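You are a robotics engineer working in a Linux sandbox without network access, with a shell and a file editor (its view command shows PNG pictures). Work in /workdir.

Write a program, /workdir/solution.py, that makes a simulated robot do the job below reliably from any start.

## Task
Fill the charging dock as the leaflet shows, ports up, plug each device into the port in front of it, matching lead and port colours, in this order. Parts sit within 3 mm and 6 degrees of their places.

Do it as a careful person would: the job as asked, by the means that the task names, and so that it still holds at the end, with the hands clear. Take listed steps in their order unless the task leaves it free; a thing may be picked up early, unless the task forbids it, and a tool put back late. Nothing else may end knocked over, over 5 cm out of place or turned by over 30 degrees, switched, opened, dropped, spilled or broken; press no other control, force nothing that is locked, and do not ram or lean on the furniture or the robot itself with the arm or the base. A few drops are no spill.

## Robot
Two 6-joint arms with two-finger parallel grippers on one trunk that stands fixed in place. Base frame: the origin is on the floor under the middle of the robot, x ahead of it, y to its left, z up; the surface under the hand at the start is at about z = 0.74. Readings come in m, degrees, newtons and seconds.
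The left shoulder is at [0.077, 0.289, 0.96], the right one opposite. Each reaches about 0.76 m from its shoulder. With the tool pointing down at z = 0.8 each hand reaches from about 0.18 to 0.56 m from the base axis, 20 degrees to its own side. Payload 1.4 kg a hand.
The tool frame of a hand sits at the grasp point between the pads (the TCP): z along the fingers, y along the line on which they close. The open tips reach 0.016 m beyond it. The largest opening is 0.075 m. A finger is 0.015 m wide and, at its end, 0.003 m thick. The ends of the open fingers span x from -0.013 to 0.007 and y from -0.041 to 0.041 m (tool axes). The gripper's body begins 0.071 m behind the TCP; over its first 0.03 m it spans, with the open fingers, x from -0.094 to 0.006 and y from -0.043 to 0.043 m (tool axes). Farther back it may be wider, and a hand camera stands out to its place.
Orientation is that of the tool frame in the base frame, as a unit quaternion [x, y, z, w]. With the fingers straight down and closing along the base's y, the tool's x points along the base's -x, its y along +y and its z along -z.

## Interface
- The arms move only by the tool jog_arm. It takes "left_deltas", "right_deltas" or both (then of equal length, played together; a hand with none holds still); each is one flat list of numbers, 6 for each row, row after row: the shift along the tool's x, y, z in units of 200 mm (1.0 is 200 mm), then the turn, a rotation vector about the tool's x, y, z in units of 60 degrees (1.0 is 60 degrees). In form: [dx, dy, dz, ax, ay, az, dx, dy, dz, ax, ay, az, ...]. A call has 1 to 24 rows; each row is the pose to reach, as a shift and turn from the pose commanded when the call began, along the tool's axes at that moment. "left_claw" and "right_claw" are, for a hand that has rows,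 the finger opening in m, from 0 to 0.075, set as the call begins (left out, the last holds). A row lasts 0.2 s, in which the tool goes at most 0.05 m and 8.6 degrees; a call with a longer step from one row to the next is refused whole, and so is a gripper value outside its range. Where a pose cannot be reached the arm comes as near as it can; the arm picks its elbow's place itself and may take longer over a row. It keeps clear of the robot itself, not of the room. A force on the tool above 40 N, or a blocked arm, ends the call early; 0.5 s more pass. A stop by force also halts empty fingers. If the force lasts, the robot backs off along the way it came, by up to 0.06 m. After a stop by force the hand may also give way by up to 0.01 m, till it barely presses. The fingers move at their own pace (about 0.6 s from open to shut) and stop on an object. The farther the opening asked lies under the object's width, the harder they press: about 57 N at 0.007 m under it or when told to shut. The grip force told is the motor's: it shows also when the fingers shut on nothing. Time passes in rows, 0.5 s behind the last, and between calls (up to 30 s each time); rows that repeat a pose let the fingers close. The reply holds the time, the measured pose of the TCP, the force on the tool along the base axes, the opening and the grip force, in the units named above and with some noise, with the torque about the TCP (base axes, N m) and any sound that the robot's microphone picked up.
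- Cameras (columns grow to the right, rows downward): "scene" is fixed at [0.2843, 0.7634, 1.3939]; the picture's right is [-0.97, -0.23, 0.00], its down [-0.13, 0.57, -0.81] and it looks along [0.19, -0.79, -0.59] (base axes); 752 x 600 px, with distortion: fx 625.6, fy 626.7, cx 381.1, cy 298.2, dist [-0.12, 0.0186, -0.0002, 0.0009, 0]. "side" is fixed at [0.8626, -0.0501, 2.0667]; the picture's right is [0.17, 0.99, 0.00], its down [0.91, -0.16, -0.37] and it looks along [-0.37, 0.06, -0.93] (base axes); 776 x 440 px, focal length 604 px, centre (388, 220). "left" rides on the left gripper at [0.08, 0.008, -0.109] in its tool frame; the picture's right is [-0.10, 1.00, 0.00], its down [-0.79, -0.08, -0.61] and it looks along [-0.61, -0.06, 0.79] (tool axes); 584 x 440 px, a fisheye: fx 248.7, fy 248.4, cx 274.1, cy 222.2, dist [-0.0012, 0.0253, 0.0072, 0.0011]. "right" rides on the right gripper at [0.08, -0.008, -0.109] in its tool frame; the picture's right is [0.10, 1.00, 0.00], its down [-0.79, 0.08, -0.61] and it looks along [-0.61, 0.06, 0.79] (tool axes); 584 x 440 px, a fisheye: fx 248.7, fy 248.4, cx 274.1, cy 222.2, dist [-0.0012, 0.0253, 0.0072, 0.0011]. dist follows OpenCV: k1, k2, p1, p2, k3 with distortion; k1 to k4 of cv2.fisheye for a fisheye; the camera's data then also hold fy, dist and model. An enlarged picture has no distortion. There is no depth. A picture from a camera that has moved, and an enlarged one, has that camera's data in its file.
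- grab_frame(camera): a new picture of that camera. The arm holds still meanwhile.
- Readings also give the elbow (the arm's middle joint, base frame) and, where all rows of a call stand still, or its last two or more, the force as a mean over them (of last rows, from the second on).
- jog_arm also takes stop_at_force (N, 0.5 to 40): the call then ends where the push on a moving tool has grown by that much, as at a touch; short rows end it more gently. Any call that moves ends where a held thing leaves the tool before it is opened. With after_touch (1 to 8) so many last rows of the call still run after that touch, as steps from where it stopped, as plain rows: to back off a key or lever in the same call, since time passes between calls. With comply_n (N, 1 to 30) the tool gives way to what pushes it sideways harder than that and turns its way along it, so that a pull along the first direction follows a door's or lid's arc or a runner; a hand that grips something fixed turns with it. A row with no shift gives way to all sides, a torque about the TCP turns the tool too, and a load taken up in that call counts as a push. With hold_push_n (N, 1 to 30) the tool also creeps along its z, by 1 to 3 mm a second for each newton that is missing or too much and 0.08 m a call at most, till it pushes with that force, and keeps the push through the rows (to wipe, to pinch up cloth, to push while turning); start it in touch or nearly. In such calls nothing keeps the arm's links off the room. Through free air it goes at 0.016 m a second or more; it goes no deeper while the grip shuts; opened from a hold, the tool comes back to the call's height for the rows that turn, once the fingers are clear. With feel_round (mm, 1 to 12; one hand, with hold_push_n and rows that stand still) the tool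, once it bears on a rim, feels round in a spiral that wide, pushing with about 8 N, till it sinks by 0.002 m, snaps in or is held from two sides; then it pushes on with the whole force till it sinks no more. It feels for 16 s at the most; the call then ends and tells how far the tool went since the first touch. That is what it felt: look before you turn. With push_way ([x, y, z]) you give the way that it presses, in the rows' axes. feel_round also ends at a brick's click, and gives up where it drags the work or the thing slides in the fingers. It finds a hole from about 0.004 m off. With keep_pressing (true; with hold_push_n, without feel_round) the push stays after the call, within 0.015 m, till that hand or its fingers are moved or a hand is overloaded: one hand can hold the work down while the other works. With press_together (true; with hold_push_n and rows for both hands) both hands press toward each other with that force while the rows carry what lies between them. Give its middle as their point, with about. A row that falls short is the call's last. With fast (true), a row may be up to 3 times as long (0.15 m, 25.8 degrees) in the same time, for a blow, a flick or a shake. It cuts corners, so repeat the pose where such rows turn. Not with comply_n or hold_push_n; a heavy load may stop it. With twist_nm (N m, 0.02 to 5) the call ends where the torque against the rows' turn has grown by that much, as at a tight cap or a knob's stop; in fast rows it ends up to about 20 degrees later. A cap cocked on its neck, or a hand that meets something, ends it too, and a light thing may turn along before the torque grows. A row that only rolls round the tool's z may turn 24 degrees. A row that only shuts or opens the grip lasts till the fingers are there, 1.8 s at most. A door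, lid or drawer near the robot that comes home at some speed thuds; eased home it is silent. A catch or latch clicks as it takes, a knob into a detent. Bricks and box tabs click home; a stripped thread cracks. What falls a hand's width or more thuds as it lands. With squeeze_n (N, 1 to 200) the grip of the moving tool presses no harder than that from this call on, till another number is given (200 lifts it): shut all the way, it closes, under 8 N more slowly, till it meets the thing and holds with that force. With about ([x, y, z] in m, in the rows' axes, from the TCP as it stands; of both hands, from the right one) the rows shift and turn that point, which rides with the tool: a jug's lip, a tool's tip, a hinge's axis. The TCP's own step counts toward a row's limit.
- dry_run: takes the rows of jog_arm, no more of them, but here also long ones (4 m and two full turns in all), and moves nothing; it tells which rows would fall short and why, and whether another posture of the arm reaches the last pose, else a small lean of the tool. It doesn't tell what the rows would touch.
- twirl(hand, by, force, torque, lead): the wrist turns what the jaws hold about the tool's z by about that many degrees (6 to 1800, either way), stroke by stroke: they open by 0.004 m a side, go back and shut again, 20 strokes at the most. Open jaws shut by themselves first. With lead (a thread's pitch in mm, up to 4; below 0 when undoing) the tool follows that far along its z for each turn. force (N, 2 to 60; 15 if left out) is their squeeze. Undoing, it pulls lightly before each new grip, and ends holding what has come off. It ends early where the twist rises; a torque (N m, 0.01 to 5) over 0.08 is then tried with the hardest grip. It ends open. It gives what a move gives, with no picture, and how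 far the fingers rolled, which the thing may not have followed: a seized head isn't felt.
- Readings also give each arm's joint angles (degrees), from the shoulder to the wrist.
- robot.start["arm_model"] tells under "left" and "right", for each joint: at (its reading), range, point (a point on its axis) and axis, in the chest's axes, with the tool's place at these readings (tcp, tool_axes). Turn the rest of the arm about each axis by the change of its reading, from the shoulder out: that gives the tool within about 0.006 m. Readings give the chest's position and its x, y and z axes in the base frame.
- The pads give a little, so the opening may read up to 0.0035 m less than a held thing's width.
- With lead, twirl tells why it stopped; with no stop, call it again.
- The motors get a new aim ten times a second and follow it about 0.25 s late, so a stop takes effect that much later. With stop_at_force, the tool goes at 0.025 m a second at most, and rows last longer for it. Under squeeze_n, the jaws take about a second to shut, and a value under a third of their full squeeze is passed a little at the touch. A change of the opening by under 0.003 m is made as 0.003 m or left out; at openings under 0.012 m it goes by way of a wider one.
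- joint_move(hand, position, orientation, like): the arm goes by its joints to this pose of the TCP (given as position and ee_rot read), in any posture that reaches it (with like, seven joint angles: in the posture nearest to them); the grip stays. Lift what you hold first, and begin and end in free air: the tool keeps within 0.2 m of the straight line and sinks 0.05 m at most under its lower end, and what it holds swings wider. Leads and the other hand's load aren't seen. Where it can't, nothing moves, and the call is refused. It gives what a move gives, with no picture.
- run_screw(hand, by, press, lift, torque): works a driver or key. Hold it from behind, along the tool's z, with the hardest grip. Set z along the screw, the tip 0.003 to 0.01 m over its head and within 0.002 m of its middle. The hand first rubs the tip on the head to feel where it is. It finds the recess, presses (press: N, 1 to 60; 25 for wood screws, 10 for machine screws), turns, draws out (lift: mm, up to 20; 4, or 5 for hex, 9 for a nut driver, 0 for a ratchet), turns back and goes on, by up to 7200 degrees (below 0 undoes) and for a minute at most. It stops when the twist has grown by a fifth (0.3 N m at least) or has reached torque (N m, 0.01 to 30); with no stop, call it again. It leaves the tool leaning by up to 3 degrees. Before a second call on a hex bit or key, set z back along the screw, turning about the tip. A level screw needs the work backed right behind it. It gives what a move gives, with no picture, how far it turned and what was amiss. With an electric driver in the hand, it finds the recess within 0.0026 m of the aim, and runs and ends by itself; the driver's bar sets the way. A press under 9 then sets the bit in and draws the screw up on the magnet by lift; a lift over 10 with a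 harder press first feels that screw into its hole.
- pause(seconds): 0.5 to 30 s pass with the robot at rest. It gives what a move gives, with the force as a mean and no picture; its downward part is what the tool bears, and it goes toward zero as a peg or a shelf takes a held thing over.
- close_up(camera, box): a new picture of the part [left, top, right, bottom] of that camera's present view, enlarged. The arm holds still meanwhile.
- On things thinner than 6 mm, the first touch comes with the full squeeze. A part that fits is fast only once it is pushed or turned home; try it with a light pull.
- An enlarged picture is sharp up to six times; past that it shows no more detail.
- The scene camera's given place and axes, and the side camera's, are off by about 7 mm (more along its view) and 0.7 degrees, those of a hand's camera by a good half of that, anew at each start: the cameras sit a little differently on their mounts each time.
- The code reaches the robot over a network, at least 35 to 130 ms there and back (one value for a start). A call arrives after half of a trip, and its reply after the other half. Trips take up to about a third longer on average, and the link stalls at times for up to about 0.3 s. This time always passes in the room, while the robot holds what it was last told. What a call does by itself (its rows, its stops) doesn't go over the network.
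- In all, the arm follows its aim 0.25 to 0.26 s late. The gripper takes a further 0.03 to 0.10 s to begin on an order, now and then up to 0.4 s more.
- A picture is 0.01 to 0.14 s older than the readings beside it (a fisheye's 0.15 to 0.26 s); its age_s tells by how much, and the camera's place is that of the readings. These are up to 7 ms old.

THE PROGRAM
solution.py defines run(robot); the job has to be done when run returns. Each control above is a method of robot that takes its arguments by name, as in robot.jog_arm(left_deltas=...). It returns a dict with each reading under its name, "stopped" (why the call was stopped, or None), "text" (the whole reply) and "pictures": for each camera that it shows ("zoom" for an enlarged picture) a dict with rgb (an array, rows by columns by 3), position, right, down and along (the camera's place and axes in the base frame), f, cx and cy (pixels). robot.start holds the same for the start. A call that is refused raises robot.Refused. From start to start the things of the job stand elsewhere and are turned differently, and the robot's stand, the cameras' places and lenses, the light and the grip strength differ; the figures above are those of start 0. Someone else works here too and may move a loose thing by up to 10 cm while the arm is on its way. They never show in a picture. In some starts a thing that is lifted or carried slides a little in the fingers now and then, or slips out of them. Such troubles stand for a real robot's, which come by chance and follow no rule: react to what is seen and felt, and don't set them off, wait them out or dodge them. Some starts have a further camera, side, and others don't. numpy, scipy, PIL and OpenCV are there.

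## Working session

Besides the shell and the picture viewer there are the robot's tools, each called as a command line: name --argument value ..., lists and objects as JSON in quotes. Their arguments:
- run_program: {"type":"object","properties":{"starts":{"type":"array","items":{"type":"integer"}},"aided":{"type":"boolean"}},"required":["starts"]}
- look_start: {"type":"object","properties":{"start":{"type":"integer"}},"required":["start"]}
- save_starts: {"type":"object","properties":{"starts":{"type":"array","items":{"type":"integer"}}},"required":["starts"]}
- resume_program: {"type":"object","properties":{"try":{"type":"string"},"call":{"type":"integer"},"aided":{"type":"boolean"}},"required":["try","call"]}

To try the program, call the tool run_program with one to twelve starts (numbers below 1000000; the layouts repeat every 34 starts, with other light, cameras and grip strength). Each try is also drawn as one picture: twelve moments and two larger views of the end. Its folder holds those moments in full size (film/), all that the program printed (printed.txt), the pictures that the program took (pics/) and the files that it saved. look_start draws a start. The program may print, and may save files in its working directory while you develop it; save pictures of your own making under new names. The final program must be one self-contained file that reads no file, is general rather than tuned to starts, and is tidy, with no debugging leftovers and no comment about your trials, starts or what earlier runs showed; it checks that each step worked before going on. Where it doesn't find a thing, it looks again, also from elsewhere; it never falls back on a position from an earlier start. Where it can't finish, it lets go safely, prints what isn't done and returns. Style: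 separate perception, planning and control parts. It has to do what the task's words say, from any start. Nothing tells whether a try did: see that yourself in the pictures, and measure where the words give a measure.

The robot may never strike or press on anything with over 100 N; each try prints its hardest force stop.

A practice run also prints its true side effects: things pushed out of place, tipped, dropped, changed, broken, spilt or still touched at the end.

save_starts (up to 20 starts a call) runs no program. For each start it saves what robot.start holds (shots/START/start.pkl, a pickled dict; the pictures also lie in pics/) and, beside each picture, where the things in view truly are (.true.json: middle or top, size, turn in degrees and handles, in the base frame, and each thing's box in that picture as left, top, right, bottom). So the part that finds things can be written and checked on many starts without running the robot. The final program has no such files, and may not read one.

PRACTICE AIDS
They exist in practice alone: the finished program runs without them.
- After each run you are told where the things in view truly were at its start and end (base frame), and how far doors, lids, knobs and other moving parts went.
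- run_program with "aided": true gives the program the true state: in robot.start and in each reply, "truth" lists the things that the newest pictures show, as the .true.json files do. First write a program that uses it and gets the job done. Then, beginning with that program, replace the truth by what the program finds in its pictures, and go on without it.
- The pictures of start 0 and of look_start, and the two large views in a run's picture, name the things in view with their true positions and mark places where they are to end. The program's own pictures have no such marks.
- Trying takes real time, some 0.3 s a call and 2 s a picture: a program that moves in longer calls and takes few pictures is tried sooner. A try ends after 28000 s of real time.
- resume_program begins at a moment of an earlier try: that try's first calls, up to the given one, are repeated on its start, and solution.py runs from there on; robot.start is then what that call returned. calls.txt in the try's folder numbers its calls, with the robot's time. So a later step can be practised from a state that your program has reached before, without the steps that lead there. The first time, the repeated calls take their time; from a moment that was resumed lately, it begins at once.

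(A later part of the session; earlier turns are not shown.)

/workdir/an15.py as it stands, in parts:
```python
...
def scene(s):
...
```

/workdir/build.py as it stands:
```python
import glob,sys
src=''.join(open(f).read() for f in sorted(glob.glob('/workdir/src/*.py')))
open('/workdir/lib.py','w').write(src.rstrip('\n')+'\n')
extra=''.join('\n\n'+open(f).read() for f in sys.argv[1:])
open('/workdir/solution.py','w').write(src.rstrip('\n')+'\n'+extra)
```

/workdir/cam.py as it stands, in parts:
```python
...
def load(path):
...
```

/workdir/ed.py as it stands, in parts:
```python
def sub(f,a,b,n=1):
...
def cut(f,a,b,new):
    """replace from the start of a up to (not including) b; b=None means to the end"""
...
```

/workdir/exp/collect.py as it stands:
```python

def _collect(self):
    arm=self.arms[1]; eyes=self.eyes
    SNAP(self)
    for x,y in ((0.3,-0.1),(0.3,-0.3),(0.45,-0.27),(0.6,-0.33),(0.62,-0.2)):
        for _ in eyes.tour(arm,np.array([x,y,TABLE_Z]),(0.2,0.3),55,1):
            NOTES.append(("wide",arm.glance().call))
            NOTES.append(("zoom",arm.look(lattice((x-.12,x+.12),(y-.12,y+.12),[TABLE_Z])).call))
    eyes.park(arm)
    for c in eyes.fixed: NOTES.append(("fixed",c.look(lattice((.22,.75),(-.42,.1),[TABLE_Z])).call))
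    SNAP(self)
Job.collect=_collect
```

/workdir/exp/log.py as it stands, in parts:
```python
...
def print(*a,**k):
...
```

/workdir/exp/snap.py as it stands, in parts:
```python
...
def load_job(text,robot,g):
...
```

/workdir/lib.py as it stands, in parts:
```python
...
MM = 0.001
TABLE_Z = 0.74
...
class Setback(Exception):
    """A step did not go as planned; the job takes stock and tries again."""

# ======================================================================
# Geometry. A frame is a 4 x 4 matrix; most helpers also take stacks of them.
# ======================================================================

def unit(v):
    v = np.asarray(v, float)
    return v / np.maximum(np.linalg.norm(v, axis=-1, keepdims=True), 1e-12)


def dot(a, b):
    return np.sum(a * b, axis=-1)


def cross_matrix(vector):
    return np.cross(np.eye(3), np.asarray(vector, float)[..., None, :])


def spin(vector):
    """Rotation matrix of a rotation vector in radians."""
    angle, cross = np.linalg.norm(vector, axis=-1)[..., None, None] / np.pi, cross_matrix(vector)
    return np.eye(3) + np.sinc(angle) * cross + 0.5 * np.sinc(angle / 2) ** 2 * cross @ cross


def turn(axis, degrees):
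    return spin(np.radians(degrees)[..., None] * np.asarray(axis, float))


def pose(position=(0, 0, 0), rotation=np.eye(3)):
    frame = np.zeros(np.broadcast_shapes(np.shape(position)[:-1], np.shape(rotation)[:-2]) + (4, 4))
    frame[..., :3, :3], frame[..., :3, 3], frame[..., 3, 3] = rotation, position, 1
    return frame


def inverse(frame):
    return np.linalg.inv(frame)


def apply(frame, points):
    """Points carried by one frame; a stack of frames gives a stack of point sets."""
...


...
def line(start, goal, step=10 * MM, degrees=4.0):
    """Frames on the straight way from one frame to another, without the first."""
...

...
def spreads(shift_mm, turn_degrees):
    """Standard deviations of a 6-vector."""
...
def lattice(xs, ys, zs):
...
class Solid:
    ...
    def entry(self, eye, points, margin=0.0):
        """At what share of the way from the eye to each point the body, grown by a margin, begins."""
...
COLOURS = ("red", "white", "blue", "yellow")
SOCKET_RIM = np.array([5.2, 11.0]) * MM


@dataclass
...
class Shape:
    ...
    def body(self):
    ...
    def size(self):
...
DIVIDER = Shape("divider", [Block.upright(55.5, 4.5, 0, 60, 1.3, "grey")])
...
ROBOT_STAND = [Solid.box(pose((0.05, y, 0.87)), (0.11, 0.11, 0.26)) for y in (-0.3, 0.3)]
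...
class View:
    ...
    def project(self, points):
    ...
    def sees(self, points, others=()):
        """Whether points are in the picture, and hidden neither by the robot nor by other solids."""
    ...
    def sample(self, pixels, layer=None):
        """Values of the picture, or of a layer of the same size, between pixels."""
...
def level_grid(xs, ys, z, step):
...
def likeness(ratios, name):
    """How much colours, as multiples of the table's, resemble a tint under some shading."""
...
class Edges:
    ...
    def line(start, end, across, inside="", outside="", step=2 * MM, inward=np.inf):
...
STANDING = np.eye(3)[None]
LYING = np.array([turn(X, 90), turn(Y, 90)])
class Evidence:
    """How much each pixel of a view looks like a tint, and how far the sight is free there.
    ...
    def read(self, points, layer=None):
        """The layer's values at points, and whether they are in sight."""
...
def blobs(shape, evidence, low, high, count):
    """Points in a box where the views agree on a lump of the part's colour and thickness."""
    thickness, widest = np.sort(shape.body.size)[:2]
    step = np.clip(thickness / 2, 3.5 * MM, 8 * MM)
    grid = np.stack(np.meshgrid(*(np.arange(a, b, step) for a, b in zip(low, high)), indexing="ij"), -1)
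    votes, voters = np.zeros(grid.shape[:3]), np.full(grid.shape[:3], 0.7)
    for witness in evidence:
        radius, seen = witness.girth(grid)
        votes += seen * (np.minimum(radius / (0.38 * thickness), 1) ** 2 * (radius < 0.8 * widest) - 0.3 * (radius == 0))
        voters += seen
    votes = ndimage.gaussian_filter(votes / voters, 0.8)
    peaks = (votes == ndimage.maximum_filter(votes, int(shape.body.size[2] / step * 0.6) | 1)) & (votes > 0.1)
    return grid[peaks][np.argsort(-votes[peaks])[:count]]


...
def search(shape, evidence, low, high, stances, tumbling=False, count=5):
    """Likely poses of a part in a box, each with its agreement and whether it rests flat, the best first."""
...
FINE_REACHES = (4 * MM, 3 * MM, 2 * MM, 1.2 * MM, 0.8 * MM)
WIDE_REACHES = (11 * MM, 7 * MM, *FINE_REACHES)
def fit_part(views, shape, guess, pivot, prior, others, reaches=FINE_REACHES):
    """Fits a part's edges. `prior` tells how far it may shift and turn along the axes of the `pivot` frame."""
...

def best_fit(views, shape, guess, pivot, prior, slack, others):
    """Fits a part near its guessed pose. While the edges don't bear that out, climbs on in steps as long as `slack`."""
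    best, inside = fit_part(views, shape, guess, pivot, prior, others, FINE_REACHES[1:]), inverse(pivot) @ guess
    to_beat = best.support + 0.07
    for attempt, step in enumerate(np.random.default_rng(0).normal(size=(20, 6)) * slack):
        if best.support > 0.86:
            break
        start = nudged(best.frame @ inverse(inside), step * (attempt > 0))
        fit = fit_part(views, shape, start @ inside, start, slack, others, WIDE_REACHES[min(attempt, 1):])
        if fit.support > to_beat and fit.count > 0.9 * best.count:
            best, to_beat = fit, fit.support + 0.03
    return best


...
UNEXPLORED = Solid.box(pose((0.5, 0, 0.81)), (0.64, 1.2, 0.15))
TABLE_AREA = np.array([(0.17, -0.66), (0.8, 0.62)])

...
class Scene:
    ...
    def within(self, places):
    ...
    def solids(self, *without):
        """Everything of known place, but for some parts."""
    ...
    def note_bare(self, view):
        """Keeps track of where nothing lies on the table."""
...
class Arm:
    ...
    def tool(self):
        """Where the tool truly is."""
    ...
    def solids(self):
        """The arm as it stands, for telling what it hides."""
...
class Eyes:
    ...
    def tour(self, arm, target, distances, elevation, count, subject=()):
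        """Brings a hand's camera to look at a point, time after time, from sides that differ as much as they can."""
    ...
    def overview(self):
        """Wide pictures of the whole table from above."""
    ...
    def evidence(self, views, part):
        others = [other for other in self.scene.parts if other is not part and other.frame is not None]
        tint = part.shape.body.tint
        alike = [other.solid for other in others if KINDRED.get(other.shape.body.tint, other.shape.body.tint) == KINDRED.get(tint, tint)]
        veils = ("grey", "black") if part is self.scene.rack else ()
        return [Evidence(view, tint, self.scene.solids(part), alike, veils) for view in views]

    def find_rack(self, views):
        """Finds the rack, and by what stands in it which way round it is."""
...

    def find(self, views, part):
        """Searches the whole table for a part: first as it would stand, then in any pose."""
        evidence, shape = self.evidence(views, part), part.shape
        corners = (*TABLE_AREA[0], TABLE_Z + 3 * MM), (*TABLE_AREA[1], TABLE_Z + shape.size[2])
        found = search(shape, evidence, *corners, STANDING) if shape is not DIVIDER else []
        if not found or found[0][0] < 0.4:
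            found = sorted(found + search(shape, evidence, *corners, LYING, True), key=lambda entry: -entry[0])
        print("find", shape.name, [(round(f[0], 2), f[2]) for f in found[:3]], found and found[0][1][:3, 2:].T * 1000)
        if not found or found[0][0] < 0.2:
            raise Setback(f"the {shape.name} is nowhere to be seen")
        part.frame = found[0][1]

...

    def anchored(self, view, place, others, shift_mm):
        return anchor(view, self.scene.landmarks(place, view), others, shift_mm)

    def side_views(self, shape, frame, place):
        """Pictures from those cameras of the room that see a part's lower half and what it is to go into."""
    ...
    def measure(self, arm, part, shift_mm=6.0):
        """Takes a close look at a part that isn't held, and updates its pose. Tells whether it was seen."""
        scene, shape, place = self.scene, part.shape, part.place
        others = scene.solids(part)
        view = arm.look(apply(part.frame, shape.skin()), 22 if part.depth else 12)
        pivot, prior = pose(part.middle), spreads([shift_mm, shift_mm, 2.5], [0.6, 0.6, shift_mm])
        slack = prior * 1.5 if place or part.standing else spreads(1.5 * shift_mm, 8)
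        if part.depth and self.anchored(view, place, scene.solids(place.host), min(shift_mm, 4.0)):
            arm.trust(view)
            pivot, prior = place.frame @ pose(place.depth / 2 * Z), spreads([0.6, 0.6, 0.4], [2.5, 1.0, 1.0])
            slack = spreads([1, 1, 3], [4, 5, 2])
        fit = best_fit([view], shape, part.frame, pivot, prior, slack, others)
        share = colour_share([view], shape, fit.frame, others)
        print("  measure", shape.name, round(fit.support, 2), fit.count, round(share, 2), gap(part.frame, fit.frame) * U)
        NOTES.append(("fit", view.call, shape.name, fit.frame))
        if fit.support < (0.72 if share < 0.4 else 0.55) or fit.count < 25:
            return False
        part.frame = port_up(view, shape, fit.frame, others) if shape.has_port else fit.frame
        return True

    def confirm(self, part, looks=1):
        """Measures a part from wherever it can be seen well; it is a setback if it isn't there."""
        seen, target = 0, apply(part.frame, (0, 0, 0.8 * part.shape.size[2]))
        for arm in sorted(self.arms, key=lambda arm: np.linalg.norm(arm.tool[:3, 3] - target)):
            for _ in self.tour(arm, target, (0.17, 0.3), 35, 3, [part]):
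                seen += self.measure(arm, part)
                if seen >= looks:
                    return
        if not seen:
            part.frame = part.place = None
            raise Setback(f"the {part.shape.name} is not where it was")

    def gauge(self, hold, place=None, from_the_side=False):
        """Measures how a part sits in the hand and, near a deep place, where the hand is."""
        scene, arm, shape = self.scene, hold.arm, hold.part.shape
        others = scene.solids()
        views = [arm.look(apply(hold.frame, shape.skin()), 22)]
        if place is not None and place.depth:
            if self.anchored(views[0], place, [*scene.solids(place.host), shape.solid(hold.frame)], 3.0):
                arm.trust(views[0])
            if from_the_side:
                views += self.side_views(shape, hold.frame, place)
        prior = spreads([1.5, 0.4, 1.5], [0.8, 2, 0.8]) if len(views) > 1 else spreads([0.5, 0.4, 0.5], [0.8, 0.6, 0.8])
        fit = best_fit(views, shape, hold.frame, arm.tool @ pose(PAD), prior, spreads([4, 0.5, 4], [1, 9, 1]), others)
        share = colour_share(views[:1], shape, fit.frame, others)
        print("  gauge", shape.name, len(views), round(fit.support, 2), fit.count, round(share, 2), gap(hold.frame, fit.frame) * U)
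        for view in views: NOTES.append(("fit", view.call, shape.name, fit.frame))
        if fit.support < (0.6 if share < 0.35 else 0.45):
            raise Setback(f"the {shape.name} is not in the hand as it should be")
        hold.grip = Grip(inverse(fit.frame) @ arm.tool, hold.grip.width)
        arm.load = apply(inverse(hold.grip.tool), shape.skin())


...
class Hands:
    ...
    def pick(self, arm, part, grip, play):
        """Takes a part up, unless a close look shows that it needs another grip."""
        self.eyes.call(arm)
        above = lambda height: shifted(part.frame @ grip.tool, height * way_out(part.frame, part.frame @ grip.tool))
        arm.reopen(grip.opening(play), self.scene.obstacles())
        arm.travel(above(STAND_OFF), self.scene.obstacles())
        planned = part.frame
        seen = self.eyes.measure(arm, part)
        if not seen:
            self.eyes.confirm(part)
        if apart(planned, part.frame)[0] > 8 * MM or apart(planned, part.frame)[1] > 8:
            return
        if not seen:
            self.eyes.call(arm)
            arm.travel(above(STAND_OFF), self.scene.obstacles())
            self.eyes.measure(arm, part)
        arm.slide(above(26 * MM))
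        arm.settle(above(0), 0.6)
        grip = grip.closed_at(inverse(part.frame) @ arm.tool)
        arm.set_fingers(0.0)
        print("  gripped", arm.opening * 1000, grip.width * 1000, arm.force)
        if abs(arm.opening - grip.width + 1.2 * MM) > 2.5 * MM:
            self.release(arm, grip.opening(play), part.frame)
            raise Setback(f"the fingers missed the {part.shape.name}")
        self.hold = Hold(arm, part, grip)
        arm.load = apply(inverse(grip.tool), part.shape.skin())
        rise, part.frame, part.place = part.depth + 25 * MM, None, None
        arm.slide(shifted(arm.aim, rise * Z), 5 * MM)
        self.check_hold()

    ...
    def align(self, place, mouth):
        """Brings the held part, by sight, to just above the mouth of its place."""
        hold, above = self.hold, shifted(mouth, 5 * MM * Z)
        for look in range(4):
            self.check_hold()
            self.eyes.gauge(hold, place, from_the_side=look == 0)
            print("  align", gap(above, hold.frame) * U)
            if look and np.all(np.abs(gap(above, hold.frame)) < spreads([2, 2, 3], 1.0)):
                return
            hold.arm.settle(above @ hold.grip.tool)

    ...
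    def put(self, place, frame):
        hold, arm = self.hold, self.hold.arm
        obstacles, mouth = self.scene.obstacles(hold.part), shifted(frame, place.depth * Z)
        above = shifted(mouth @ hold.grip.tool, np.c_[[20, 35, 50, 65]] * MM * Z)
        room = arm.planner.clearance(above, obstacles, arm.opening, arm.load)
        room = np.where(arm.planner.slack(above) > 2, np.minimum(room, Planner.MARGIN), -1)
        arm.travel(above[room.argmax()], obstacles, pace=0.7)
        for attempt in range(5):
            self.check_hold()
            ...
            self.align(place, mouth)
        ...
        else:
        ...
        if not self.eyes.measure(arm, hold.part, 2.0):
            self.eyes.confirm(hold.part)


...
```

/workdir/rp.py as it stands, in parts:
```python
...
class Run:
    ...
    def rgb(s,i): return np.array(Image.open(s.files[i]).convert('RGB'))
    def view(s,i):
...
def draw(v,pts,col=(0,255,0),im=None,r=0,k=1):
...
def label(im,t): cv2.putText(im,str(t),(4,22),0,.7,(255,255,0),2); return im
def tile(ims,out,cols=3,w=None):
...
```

```bash
cd /workdir && grep -n "find\|SETBACK" runs/018_start4/out.txt | cut -c1-200 | head; python3 - <<'E'
from rp import *
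from lib import *
r=Run('018_start4')
ks=[k for k in r.files if r.log[k][0]=='grab_frame' and 40<k<70]
ims=[]
for k in ks:
    v=r.view(k); im=v.rgb.copy()
    draw(v,np.array([[0.643,-0.023,0.8]]),(255,0,0),im,2)
    ims.append(label(im,k))
tile(ims,'pics/a.png',4,440)
E
```

```text
20:[72] find speaker [(0.69, True), (0.69, True), (-0.1, True)] [[   0.      0.   1000.  ]
22:[72] find slim battery pack [(0.71, True), (-0.01, True), (-0.03, True)] [[   0.      0.   1000.  ]
24:[72] find big battery pack [(0.28, True), (0.28, True), (0.26, False)] [[ -74.76  997.2     0.  ]
26:[72] SETBACK the big battery pack is not where it was
28:[96] find speaker [(0.68, True), (0.68, True), (-0.12, True)] [[   0.      0.   1000.  ]
30:[96] find slim battery pack [(0.67, True), (0.04, True), (-0.05, True)] [[   0.      0.   1000.  ]
32:[96] find big battery pack [(0.32, False), (0.3, False), (0.3, True)] [[-513.71  -20.46  857.72]
34:[96] SETBACK the big battery pack is not where it was
36:[118] find speaker [(0.65, True), (-0.1, True)] [[   0.      0.   1000.  ]
38:[118] find slim battery pack [(0.67, True), (-0.03, True), (-0.08, True)] [[   0.      0.   1000.  ]
```

View /workdir/pics/a.png

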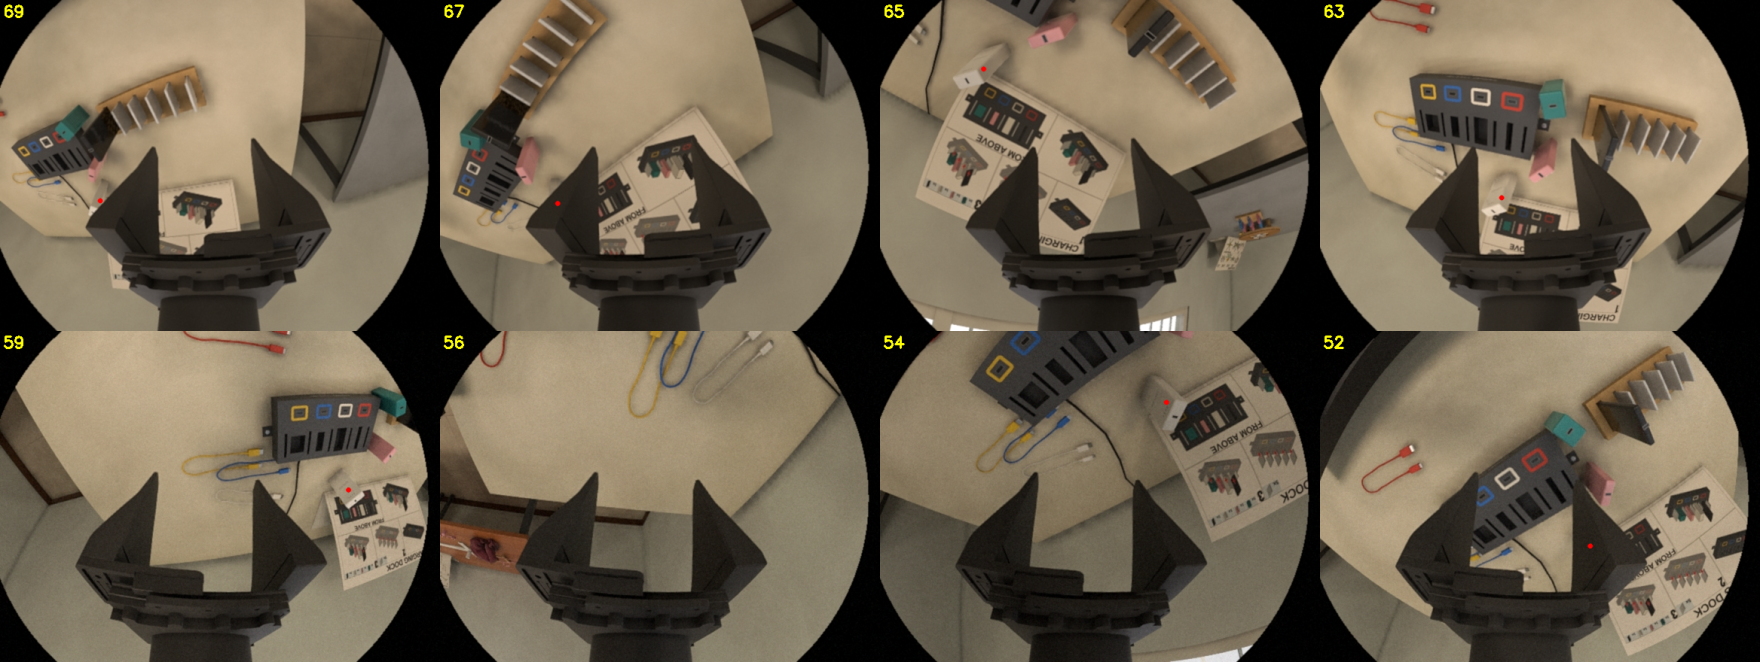

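```bash
cd /workdir && cat > an22.py <<'E'
import sys,pickle,time
from rp import *
import lib
from lib import *
exec(open('exp/snap.py').read())
def job_at(r,call=None):
    sn=pickle.load(open(r.d+'/snaps.pkl','rb')); k=max(c for c in sn if call is None or c<=call) if call is None or any(c<=call for c in sn) else min(sn)
    return load_job(sn[k],None,vars(lib))
if __name__=='__main__':
    r=Run('018_start4'); J=job_at(r)
    ks=[k for k in r.files if r.log[k][0]=='grab_frame' and 45<k<73]
    views=[r.view(k) for k in ks]; print(ks)
    part=J.scene.devices[1]; part.frame=None
    ev=J.eyes.evidence(views,part); shape=part.shape
    corners = (*TABLE_AREA[0], TABLE_Z + 3 * MM), (*TABLE_AREA[1], TABLE_Z + shape.size[2])
    print(blobs(shape,ev,*corners,20)*1000)
    for st,tb in ((STANDING,False),(LYING,True)):
        for sc,f,flat in search(shape,ev,*corners,st,tb):
            t=time.time()
            fit=fit_part(views,shape,f,pose(apply(f,shape.body.centre)),spreads([8,8,1],[.5,.5,10]),J.scene.solids(part),WIDE_REACHES[:4])
            print(round(sc,2),flat,apply(f,shape.body.centre)*1000,round(fit.support,2),fit.count,apply(fit.frame,shape.body.centre)*1000,round(time.time()-t,1))
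E
python3 an22.py
```

```text
[72, 71, 69, 67, 65, 63, 59, 56, 54, 52]
[[ 786.  596.  839.]
 [ 794.  532.  823.]
 [ 170. -116.  775.]
 [ 170.  -36.  767.]
 [ 170. -188.  783.]
 [ 170.  260.  743.]
 [ 170.  252.  783.]
 [ 170.   44.  823.]
 [ 194.  612.  839.]
 [ 170.  300.  751.]
 [ 170.   36.  751.]
 [ 754.  316.  839.]
 [ 170.  116.  783.]
 [ 266.  612.  839.]
 [ 170.  372.  743.]
 [ 170.   -4.  839.]
 [ 754. -660.  807.]
 [ 722. -604.  823.]
 [ 770.  -12.  839.]
 [ 626.  -28.  839.]]
0.25 True [ 148.09 -243.12  792.  ] 0.37 31 [ 148.26 -246.18  792.03] 0.2
0.24 True [641.17 -30.3  792.  ] 0.88 615 [640.9  -28.6  791.25] 0.2
0.21 True [158.07 105.17 792.  ] 0.57 43 [160.34 105.1  792.01] 0.2
0.2 True [152.48 353.23 792.  ] 0.59 35 [151.04 355.45 792.05] 0.2
0.19 True [ 152.11 -116.25  792.  ] 0.48 53 [ 154.41 -111.53  791.95] 0.2
0.28 True [151.14 -37.58 753.  ] 0.57 47 [151.11 -39.12 753.02] 0.2
0.27 True [ 151.4  -116.85  753.  ] 0.44 40 [ 150.62 -120.66  753.  ] 0.2
0.26 False [ 150.69 -224.6   759.41] 0.51 38 [ 151.31 -223.28  759.37] 0.2
0.25 False [158.92 -37.32 768.01] 0.34 28 [157.45 -39.36 767.98] 0.2
0.24 False [175.04  20.99 883.14] 0.4 39 [177.19  20.66 883.14] 0.2
0.23 False [ 152.27 -154.53  779.92] 0.56 50 [ 152.61 -152.94  779.93] 0.2
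0.22 True [ 167.   -116.61  769.  ] 0.34 45 [ 166.86 -119.28  768.96] 0.2
0.22 True [ 164.45 -203.79  769.  ] 0.46 53 [ 162.79 -206.54  768.99] 0.2
0.22 True [154.37 340.45 753.  ] 0.71 30 [154.6  342.1  753.01] 0.2
0.18 False [159.43 349.99 731.  ] 0.63 27 [159.74 351.74 731.01] 0.2
```

```bash
cd /workdir && cat an14.py; python3 - <<'E'
from rp import *
from lib import *
ims=[]
for s in (20,6,8):
    r=Run(f'018_start{s}')
    ks=[n[1] for n in r.notes if n[0] in('zoom','fixed')]
    print(s,ks)
    for k in ks[1:5]:
        ims.append(label(r.rgb(k).copy(),f'{s}:{k}'))
tile(ims,'pics/a.png',4,470)
E
```

```text
from rp import *
from lib import *
import time,sys
ims=[]
for s in (3,5,10,13,14,26):
    r=Run(f'009_start{s}'); T=true_scene(s,r.tagged('dock')[0][1],OFF[s])
    V=[r.view(n[2]) for n in r.tagged('zoom','right')[:6]]
    so=T.solids(*T.wide_plugs,*T.narrow_plugs); show=r.view(r.tagged('fixedzoom','side')[0][2]); im=cv2.resize(show.rgb,None,fx=2,fy=2); pts=[]
    for k in range(4):
        t0=time.time(); ring=[Solid.box(T.dock@pose((PORT_X,BAY_Y[k],0)),(.03,.036,.001))]
        E=[Evidence(v,COLOURS[k],so,ring+[T.devices[1].shape.solid(T.devices[1].frame)]*(k==1)) for v in V]
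        for part in (T.wide_plugs[k],T.narrow_plugs[k]):
            f=search(part.shape,E,(.17,-.62,TABLE_Z+.003),(.8,.1,TABLE_Z+.02),LYING[1:],True,3)
            d=lambda F:np.round(((F-part.frame)[:3,3])*1000).astype(int) if part.frame is not None else np.round(F[:3,3]*1000).astype(int)
            print(s,part.shape.name,*[(round(x[0],2),int(x[2]),d(x[1]).tolist()) for x in f[:4]])
            if f: P=apply(f[0][1],lattice((-.0045,),(-.008,.008),np.linspace(.009,.034,5))*(1,part.shape.size[1]/.0168,1)); draw(show,np.vstack([P,f[0][1][:3,3]]),(0,255,0) if 'wide' in part.shape.name else (255,0,255),im,k=2); pts.append(P)
        if k==3: print(time.time()-t0)
    p=show.project(np.vstack(pts))*2; a=np.maximum(np.median(p,0)-250,0).astype(int); ims.append(im[a[1]:a[1]+500,a[0]:a[0]+500])
tile(ims,'pics/a.png',3)
20 [406, 409, 412, 415, 418, 420, 421]
6 [449, 452, 455, 459, 461, 462]
8 [455, 459, 462, 465, 468, 470, 471]
```

View /workdir/pics/a.png

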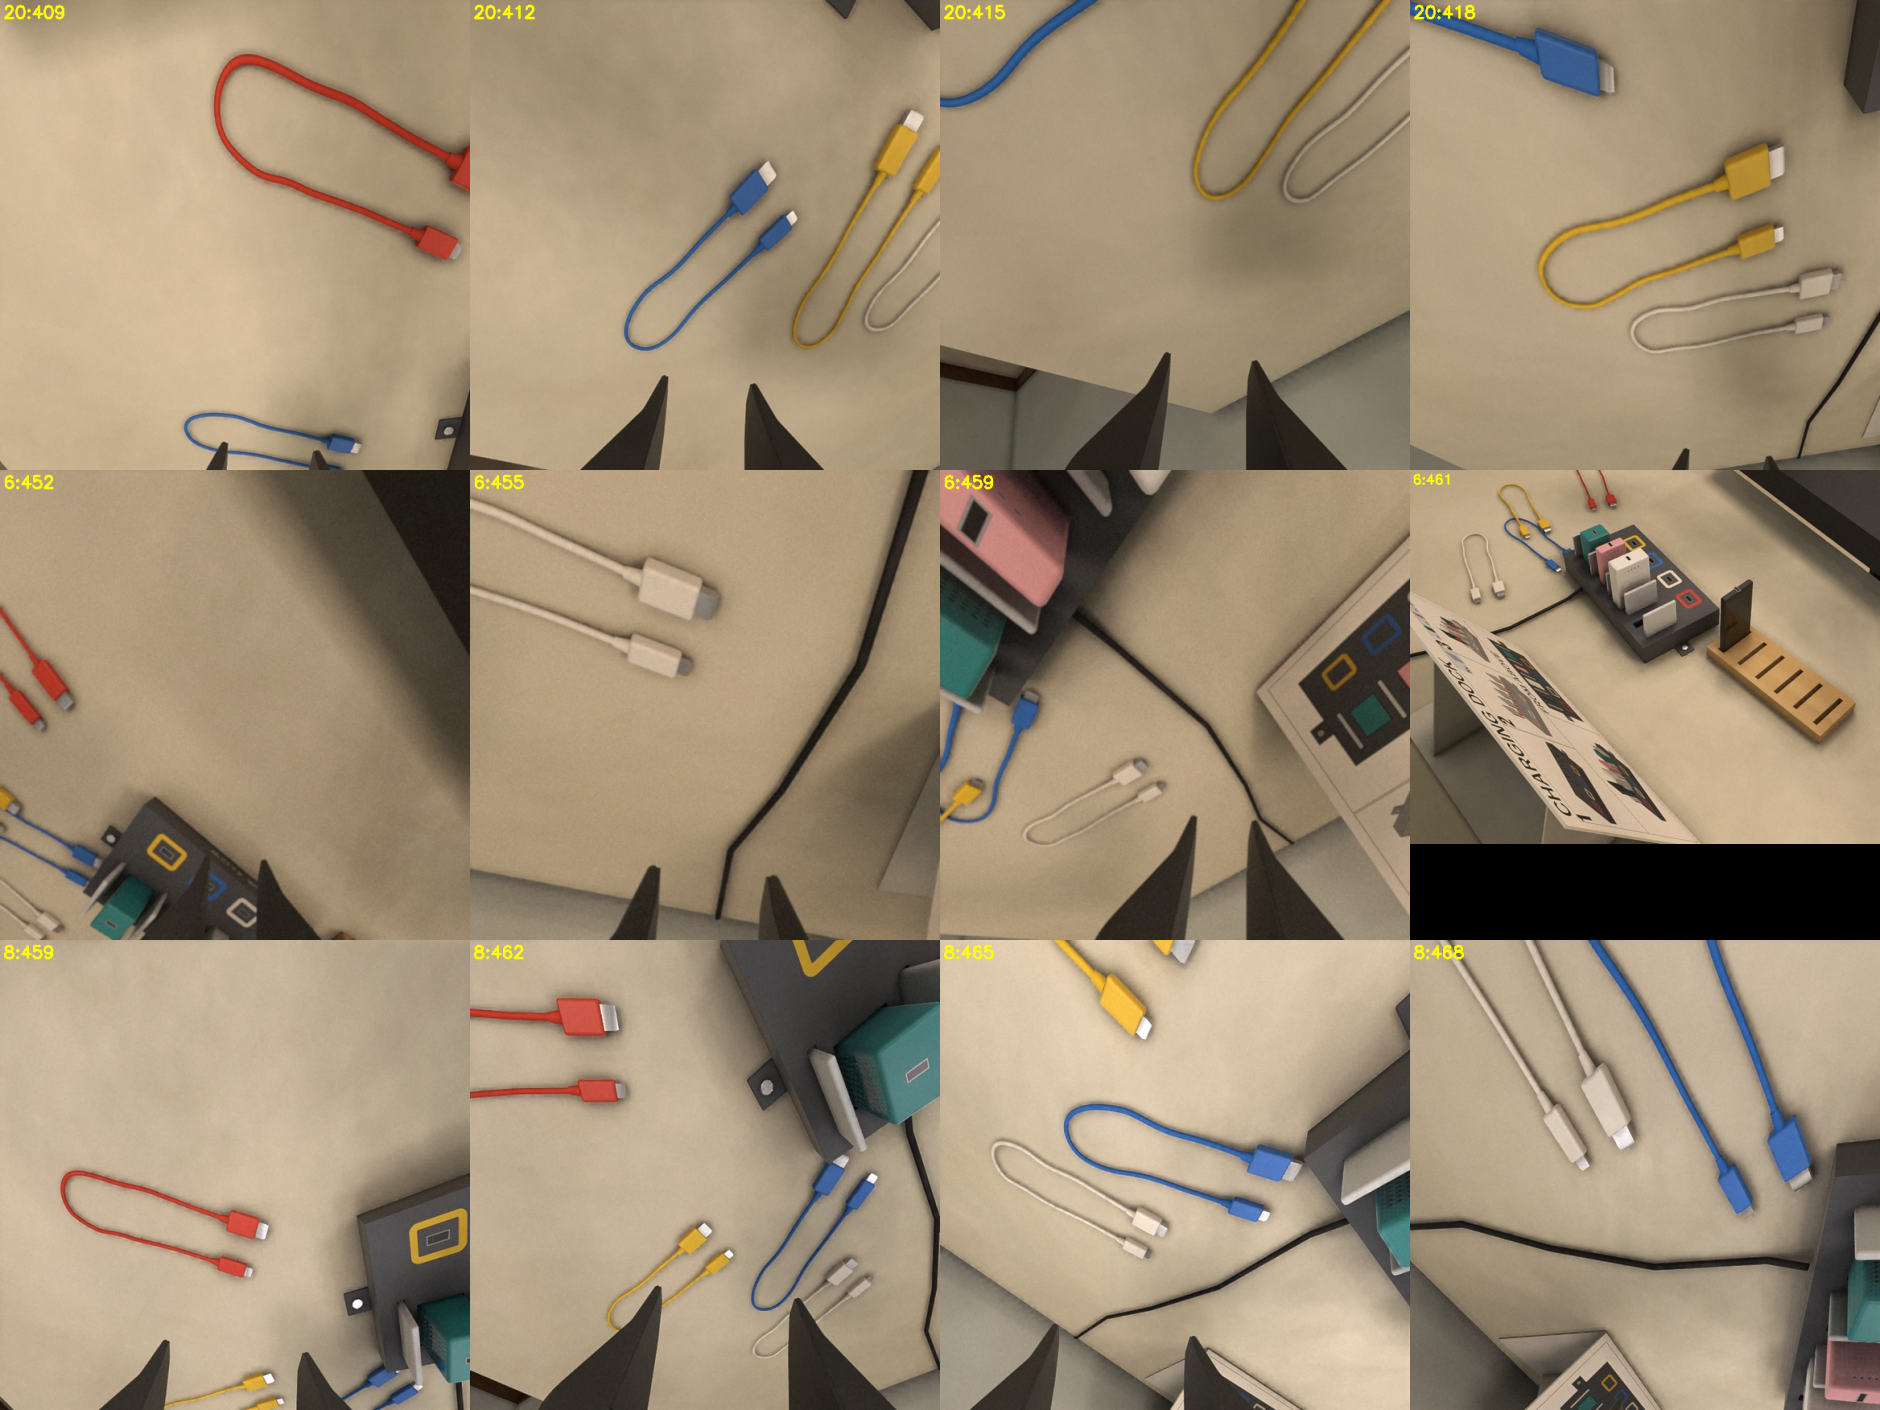

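```bash
cd /workdir && cat ed.py && python3 - <<'E'
from ed import *
sub('36_fit','''def best_fit(views, shape, guess, pivot, prior, slack, others):
    """Fits a part near its guessed pose. While the edges don't bear that out, climbs on in steps as long as `slack`."""
    best, inside = fit_part(views, shape, guess, pivot, prior, others, FINE_REACHES[1:]), inverse(pivot) @ guess
    to_beat = best.support + 0.07
    for attempt, step in enumerate(np.random.default_rng(0).normal(size=(20, 6)) * slack):
        if best.support > 0.86:
            break''','''def best_fit(views, shape, guess, pivot, prior, slack, others, enough):
    """Fits a part near its guessed pose. Unless that has `enough` support, climbs on in steps as long as `slack`."""
    best, inside = fit_part(views, shape, guess, pivot, prior, others, FINE_REACHES[1:]), inverse(pivot) @ guess
    to_beat = best.support + 0.1
    for attempt, step in enumerate(np.random.default_rng(0).normal(size=(20, 6)) * slack):
        if best.support > (0.86 if attempt else enough):
            break''')
sub('72_eyes','''        fit = best_fit([view], shape, part.frame, pivot, prior, slack, others)''','''        fit = best_fit([view], shape, part.frame, pivot, prior, slack, others, 0.62 if part.depth else 0.86)''')
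sub('72_eyes','''    def gauge(self, hold, place=None, from_the_side=False):''','''    def gauge(self, hold, place=None):''')
sub('72_eyes','''            if from_the_side:
                views += self.side_views(shape, hold.frame, place)
''','''            views += self.side_views(shape, hold.frame, place)
''')
sub('72_eyes','''spreads([4, 0.5, 4], [1, 9, 1]), others)''','''spreads([4, 0.5, 4], [1, 9, 1]), others,
                       0.8 if len(views) > 1 else 0.6)''')
sub('80_hands','''self.eyes.gauge(hold, place, from_the_side=look == 0)''','''self.eyes.gauge(hold, place)''')
sub('80_hands','''if abs(arm.opening - grip.width + 1.2 * MM) > 2.5 * MM:''','''if abs(arm.opening - grip.width) > 3.7 * MM:''')
sub('34_search','np.full(grid.shape[:3], 0.7)','np.full(grid.shape[:3], 1.5)')
sub('72_eyes','''        veils = ("grey", "black") if part is self.scene.rack else ()
        return [Evidence(view, tint, self.scene.solids(part), alike, veils) for view in views]''','''        veils = ("grey", "black") if part is self.scene.rack else ()
        return [Evidence(view, tint, self.scene.solids(part), alike + ROBOT_STAND, veils) for view in views]''')
cut('72_eyes','    def find(self, views, part):','    def anchored(','''    def likely_poses(self, views, part):
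        """Searches the whole table for a part, first as it would stand, then in any pose. Gives merits and poses."""
        evidence, shape, found = self.evidence(views, part), part.shape, []
        corners = (*TABLE_AREA[0], TABLE_Z + 3 * MM), (*TABLE_AREA[1], TABLE_Z + shape.size[2])
        for stances in (STANDING, LYING)[shape is DIVIDER:]:
            for score, frame, _ in search(shape, evidence, *corners, stances, tumbling=stances is LYING):
                fit = fit_part(views, shape, frame, pose(apply(frame, shape.body.centre)), spreads([6, 6, 0.5], [0.3, 0.3, 8]),
                               self.scene.solids(part), WIDE_REACHES[1:4])
                found.append((score + fit.support * min(fit.count / 300, 1), fit.frame))
            found.sort(key=lambda entry: -entry[0])
            if found and found[0][0] > 0.9:
                break
        print("find", shape.name, [(round(f[0], 2), f[1][:3, 3] * 1000) for f in found[:3]])
        return found

    def find(self, views, part):
        for merit, frame in self.likely_poses(views, part)[:4]:
            part.frame = frame
            if (merit > 0.9 and part.standing) or self.confirm(part, 3):
                return
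        part.frame = None
        raise Setback(f"the {part.shape.name} is nowhere to be seen")

    def survey(self):
        """Finds the rack and all dividers and devices that are not in the dock."""
        scene = self.scene
        views = self.overview()
        loose = [part for part in scene.devices[::-1] + scene.dividers if not part.depth]
        for part in [scene.rack, *loose, *scene.within(scene.rack_slots)]:
            part.frame = None
        self.find_rack(views)
        for part in loose:
            self.find(views, part)
        for view in views[::-1]:
            scene.note_bare(view)
        scene.surveyed = True

''')
cut('72_eyes','    def confirm(self, part, looks=1):','    def gauge(','''    def confirm(self, part, looks=1):
        """Measures a part from wherever it can be seen well. Tells whether it is there."""
        seen, target = 0, apply(part.frame, (0, 0, 0.8 * part.shape.size[2]))
        for arm in sorted(self.arms, key=lambda arm: np.linalg.norm(arm.tool[:3, 3] - target)):
            for _ in self.tour(arm, target, (0.17, 0.3), 35, 3, [part]):
                seen += self.measure(arm, part)
                if seen >= looks:
                    return True
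        return seen > 0

    def insist(self, part):
        """It is a setback if a part is not to be seen from anywhere at the place where it should be."""
        if not self.confirm(part):
            part.frame = part.place = None
            raise Setback(f"the {part.shape.name} is not where it was")

''')
sub('80_hands','''        if not seen:
            self.eyes.confirm(part)''','''        if not seen:
            self.eyes.insist(part)''')
sub('80_hands','''            self.eyes.confirm(hold.part)''','''            self.eyes.insist(hold.part)''')
E
python3 build.py exp/collect.py exp/log.py && python3 an22.py | tail -32 | head -26
```

```text
def sub(f,a,b,n=1):
    f='/workdir/src/'+f+'.py'; s=open(f).read(); assert s.count(a)>=1,(f,a); assert n!=1 or s.count(a)==1,('many',f,a); open(f,'w').write(s.replace(a,b))
def cut(f,a,b,new):
    """replace from the start of a up to (not including) b; b=None means to the end"""
    f='/workdir/src/'+f+'.py'; s=open(f).read(); assert s.count(a)==1,(f,a,s.count(a)); i=s.index(a); j=len(s) if b is None else s.index(b,i+1); open(f,'w').write(s[:i]+new+s[j:])
def add(f,new): open('/workdir/src/'+f+'.py','a').write(new)
 [ 770.  -12.  839.]
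 [ 754. -660.  807.]
 [ 722. -604.  823.]
 [ 626.  -28.  839.]
 [ 754.  188.  823.]
 [ 434. -660.  839.]
 [ 170.  260.  743.]
 [ 170.  252.  783.]
 [ 170.   44.  823.]
 [ 170.  300.  751.]
 [ 170.   36.  743.]
 [ 202.  612.  839.]
 [ 794.  436.  831.]
 [ 170.  116.  783.]
 [ 170.  108.  743.]
 [ 266.  612.  839.]
 [ 170.   -4.  839.]]
0.24 True [640.94 -29.9  792.  ] 0.88 614 [640.89 -28.6  791.26] 0.2
0.21 True [153.81 149.35 792.  ] 0.4 17 [153.63 150.65 792.  ] 0.2
0.21 True [154.33 150.77 792.  ] 0.5 23 [154.95 151.06 792.  ] 0.2
0.2 True [155.22 342.09 792.  ] 0.67 33 [156.13 345.11 792.12] 0.2
0.2 True [156.22 192.27 792.  ] 0.55 24 [157.55 195.47 792.01] 0.2
0.22 False [153.97 114.58 758.85] 0.48 26 [152.71 118.34 758.86] 0.2
0.22 True [154.86 220.04 753.  ] 0.69 29 [155.01 219.5  753.  ] 0.2
0.21 True [170.98 150.66 769.  ] 0.27 28 [171.21 151.73 769.01] 0.2
0.21 False [159.07 168.91 773.69] 0.42 18 [160.18 166.23 773.68] 0.2
```

```bash
cd /workdir && python3 - <<'E'
from ed import *
sub('40_scene','TABLE_AREA = np.array([(0.17, -0.66), (0.8, 0.62)])','TABLE_AREA = np.array([(0.195, -0.66), (0.8, 0.62)])')
open('src/38_leads.py','w').write('''

# ======================================================================
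# Perception: leads
# ======================================================================

def cord_filters(yaw):
    """Weights, on a grid of millimetres, that average along a cord and over the strip on either side of it."""
    cells = lattice(range(-13, 14), range(-13, 14), [0]) @ turn(Z, yaw)
    along, across = (cells[:, k].reshape(27, 27) for k in (0, 1))
    bands = [np.clip(half + 0.5 - np.abs(across - middle), 0, 1) * (np.abs(along) < 7.5) for middle, half in ((0, 1), (-7, 2.5), (7, 2.5))]
    return [(band / band.sum()).astype(np.float32) for band in bands]


def cord_points(views, colour, low, high, solids):
    """Points where all views that see them show a cord on the table with room beside it, and its direction there."""
    grid, yaws = level_grid((low[0], high[0]), (low[1], high[1]), TABLE_Z + CORD_RADIUS, MM), np.arange(0, 180, 15.0)
    sharp, weakest, voters = 0.0, 1.0, 0
    for view in views:
        ratios = view.sample(view.project(grid)) / view.table
        own, table = likeness(ratios, colour), likeness(ratios, "table")
        anything = np.max([likeness(ratios, name) for name in (*COLOURS, "black")], 0)
        own, anything = ((layer / (layer + table + 0.12)).astype(np.float32) for layer in (own, anything))
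        ridges = []
        for middle, *sides in map(cord_filters, yaws):
            ridges.append(cv2.filter2D(own, -1, middle) - np.maximum(*(cv2.filter2D(anything, -1, side) for side in sides)))
        seen = ndimage.minimum_filter(np.kron(view.sees(grid[::4, ::4], solids), np.ones((4, 4), bool))[:len(grid), :grid.shape[1]], 13)
        sharp = sharp + np.maximum(ridges, 0) * seen
        weakest = np.minimum(weakest, np.where(seen, ndimage.maximum_filter(np.array(ridges), (3, 5, 5), mode="wrap"), 1))
        voters = voters + seen
    merit = sharp / np.maximum(voters, 1) * (weakest > 0.17) * (voters >= min(2, len(views)))
    best = merit.max(0)
    peaks = (best == ndimage.maximum_filter(best, 5)) & (best > 0.17)
    return grid[peaks], yaws[merit.argmax(0)[peaks]]
''')
sub('10_parts','SOCKET_RIM = np.array([5.2, 11.0]) * MM\n','SOCKET_RIM = np.array([5.2, 11.0]) * MM\nCORD_RADIUS, CORD_LENGTH = 1.75 * MM, 0.31\n')
E
python3 build.py exp/collect.py exp/log.py && cat > an23.py <<'E'
from an22 import *
ims=[]
for s in (20,6,8):
    r=Run(f'018_start{s}'); J=job_at(r)
    V=[r.view(n[1]) for n in r.notes if n[0]=='zoom']
    lo,hi=(.25,-.48),(.8,-.1)
    g=level_grid((lo[0],hi[0]),(lo[1],hi[1]),TABLE_Z+.002,MM)
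    acc=np.zeros(g.shape); n=np.zeros(g.shape[:2])+1e-6
    for v in V:
        ok=v.sees(g,J.scene.solids()); acc+=v.sample(v.project(g))*ok[...,None]; n+=ok
    im=(acc/n[...,None]).astype(np.uint8); im=cv2.resize(im,None,fx=1.6,fy=1.6)
    for c,col in zip(COLOURS,((0,255,0),(255,0,255),(255,255,0),(0,0,255))):
        t=time.time(); P,yaw=cord_points(V,c,lo,hi,J.scene.solids()); print(s,c,len(P),round(time.time()-t,1))
        for p,a in zip(P,yaw):
            q=(p[:2]-lo)[::-1]*1600; d=np.array([np.sin(np.radians(a)),np.cos(np.radians(a))])*4
            cv2.line(im,tuple((q-d).astype(int).tolist()),tuple((q+d).astype(int).tolist()),col,1)
    ims.append(im)
tile(ims,'pics/a.png',3)
E
python3 an23.py
```

```text
20 red 13 2.2
20 white 22 2.1
20 blue 47 2.6
20 yellow 39 2.2
6 red 0 2.0
6 white 26 1.8
6 blue 11 1.8
6 yellow 0 2.0
8 red 50 2.2
8 white 35 2.3
8 blue 30 2.4
8 yellow 11 2.3
```

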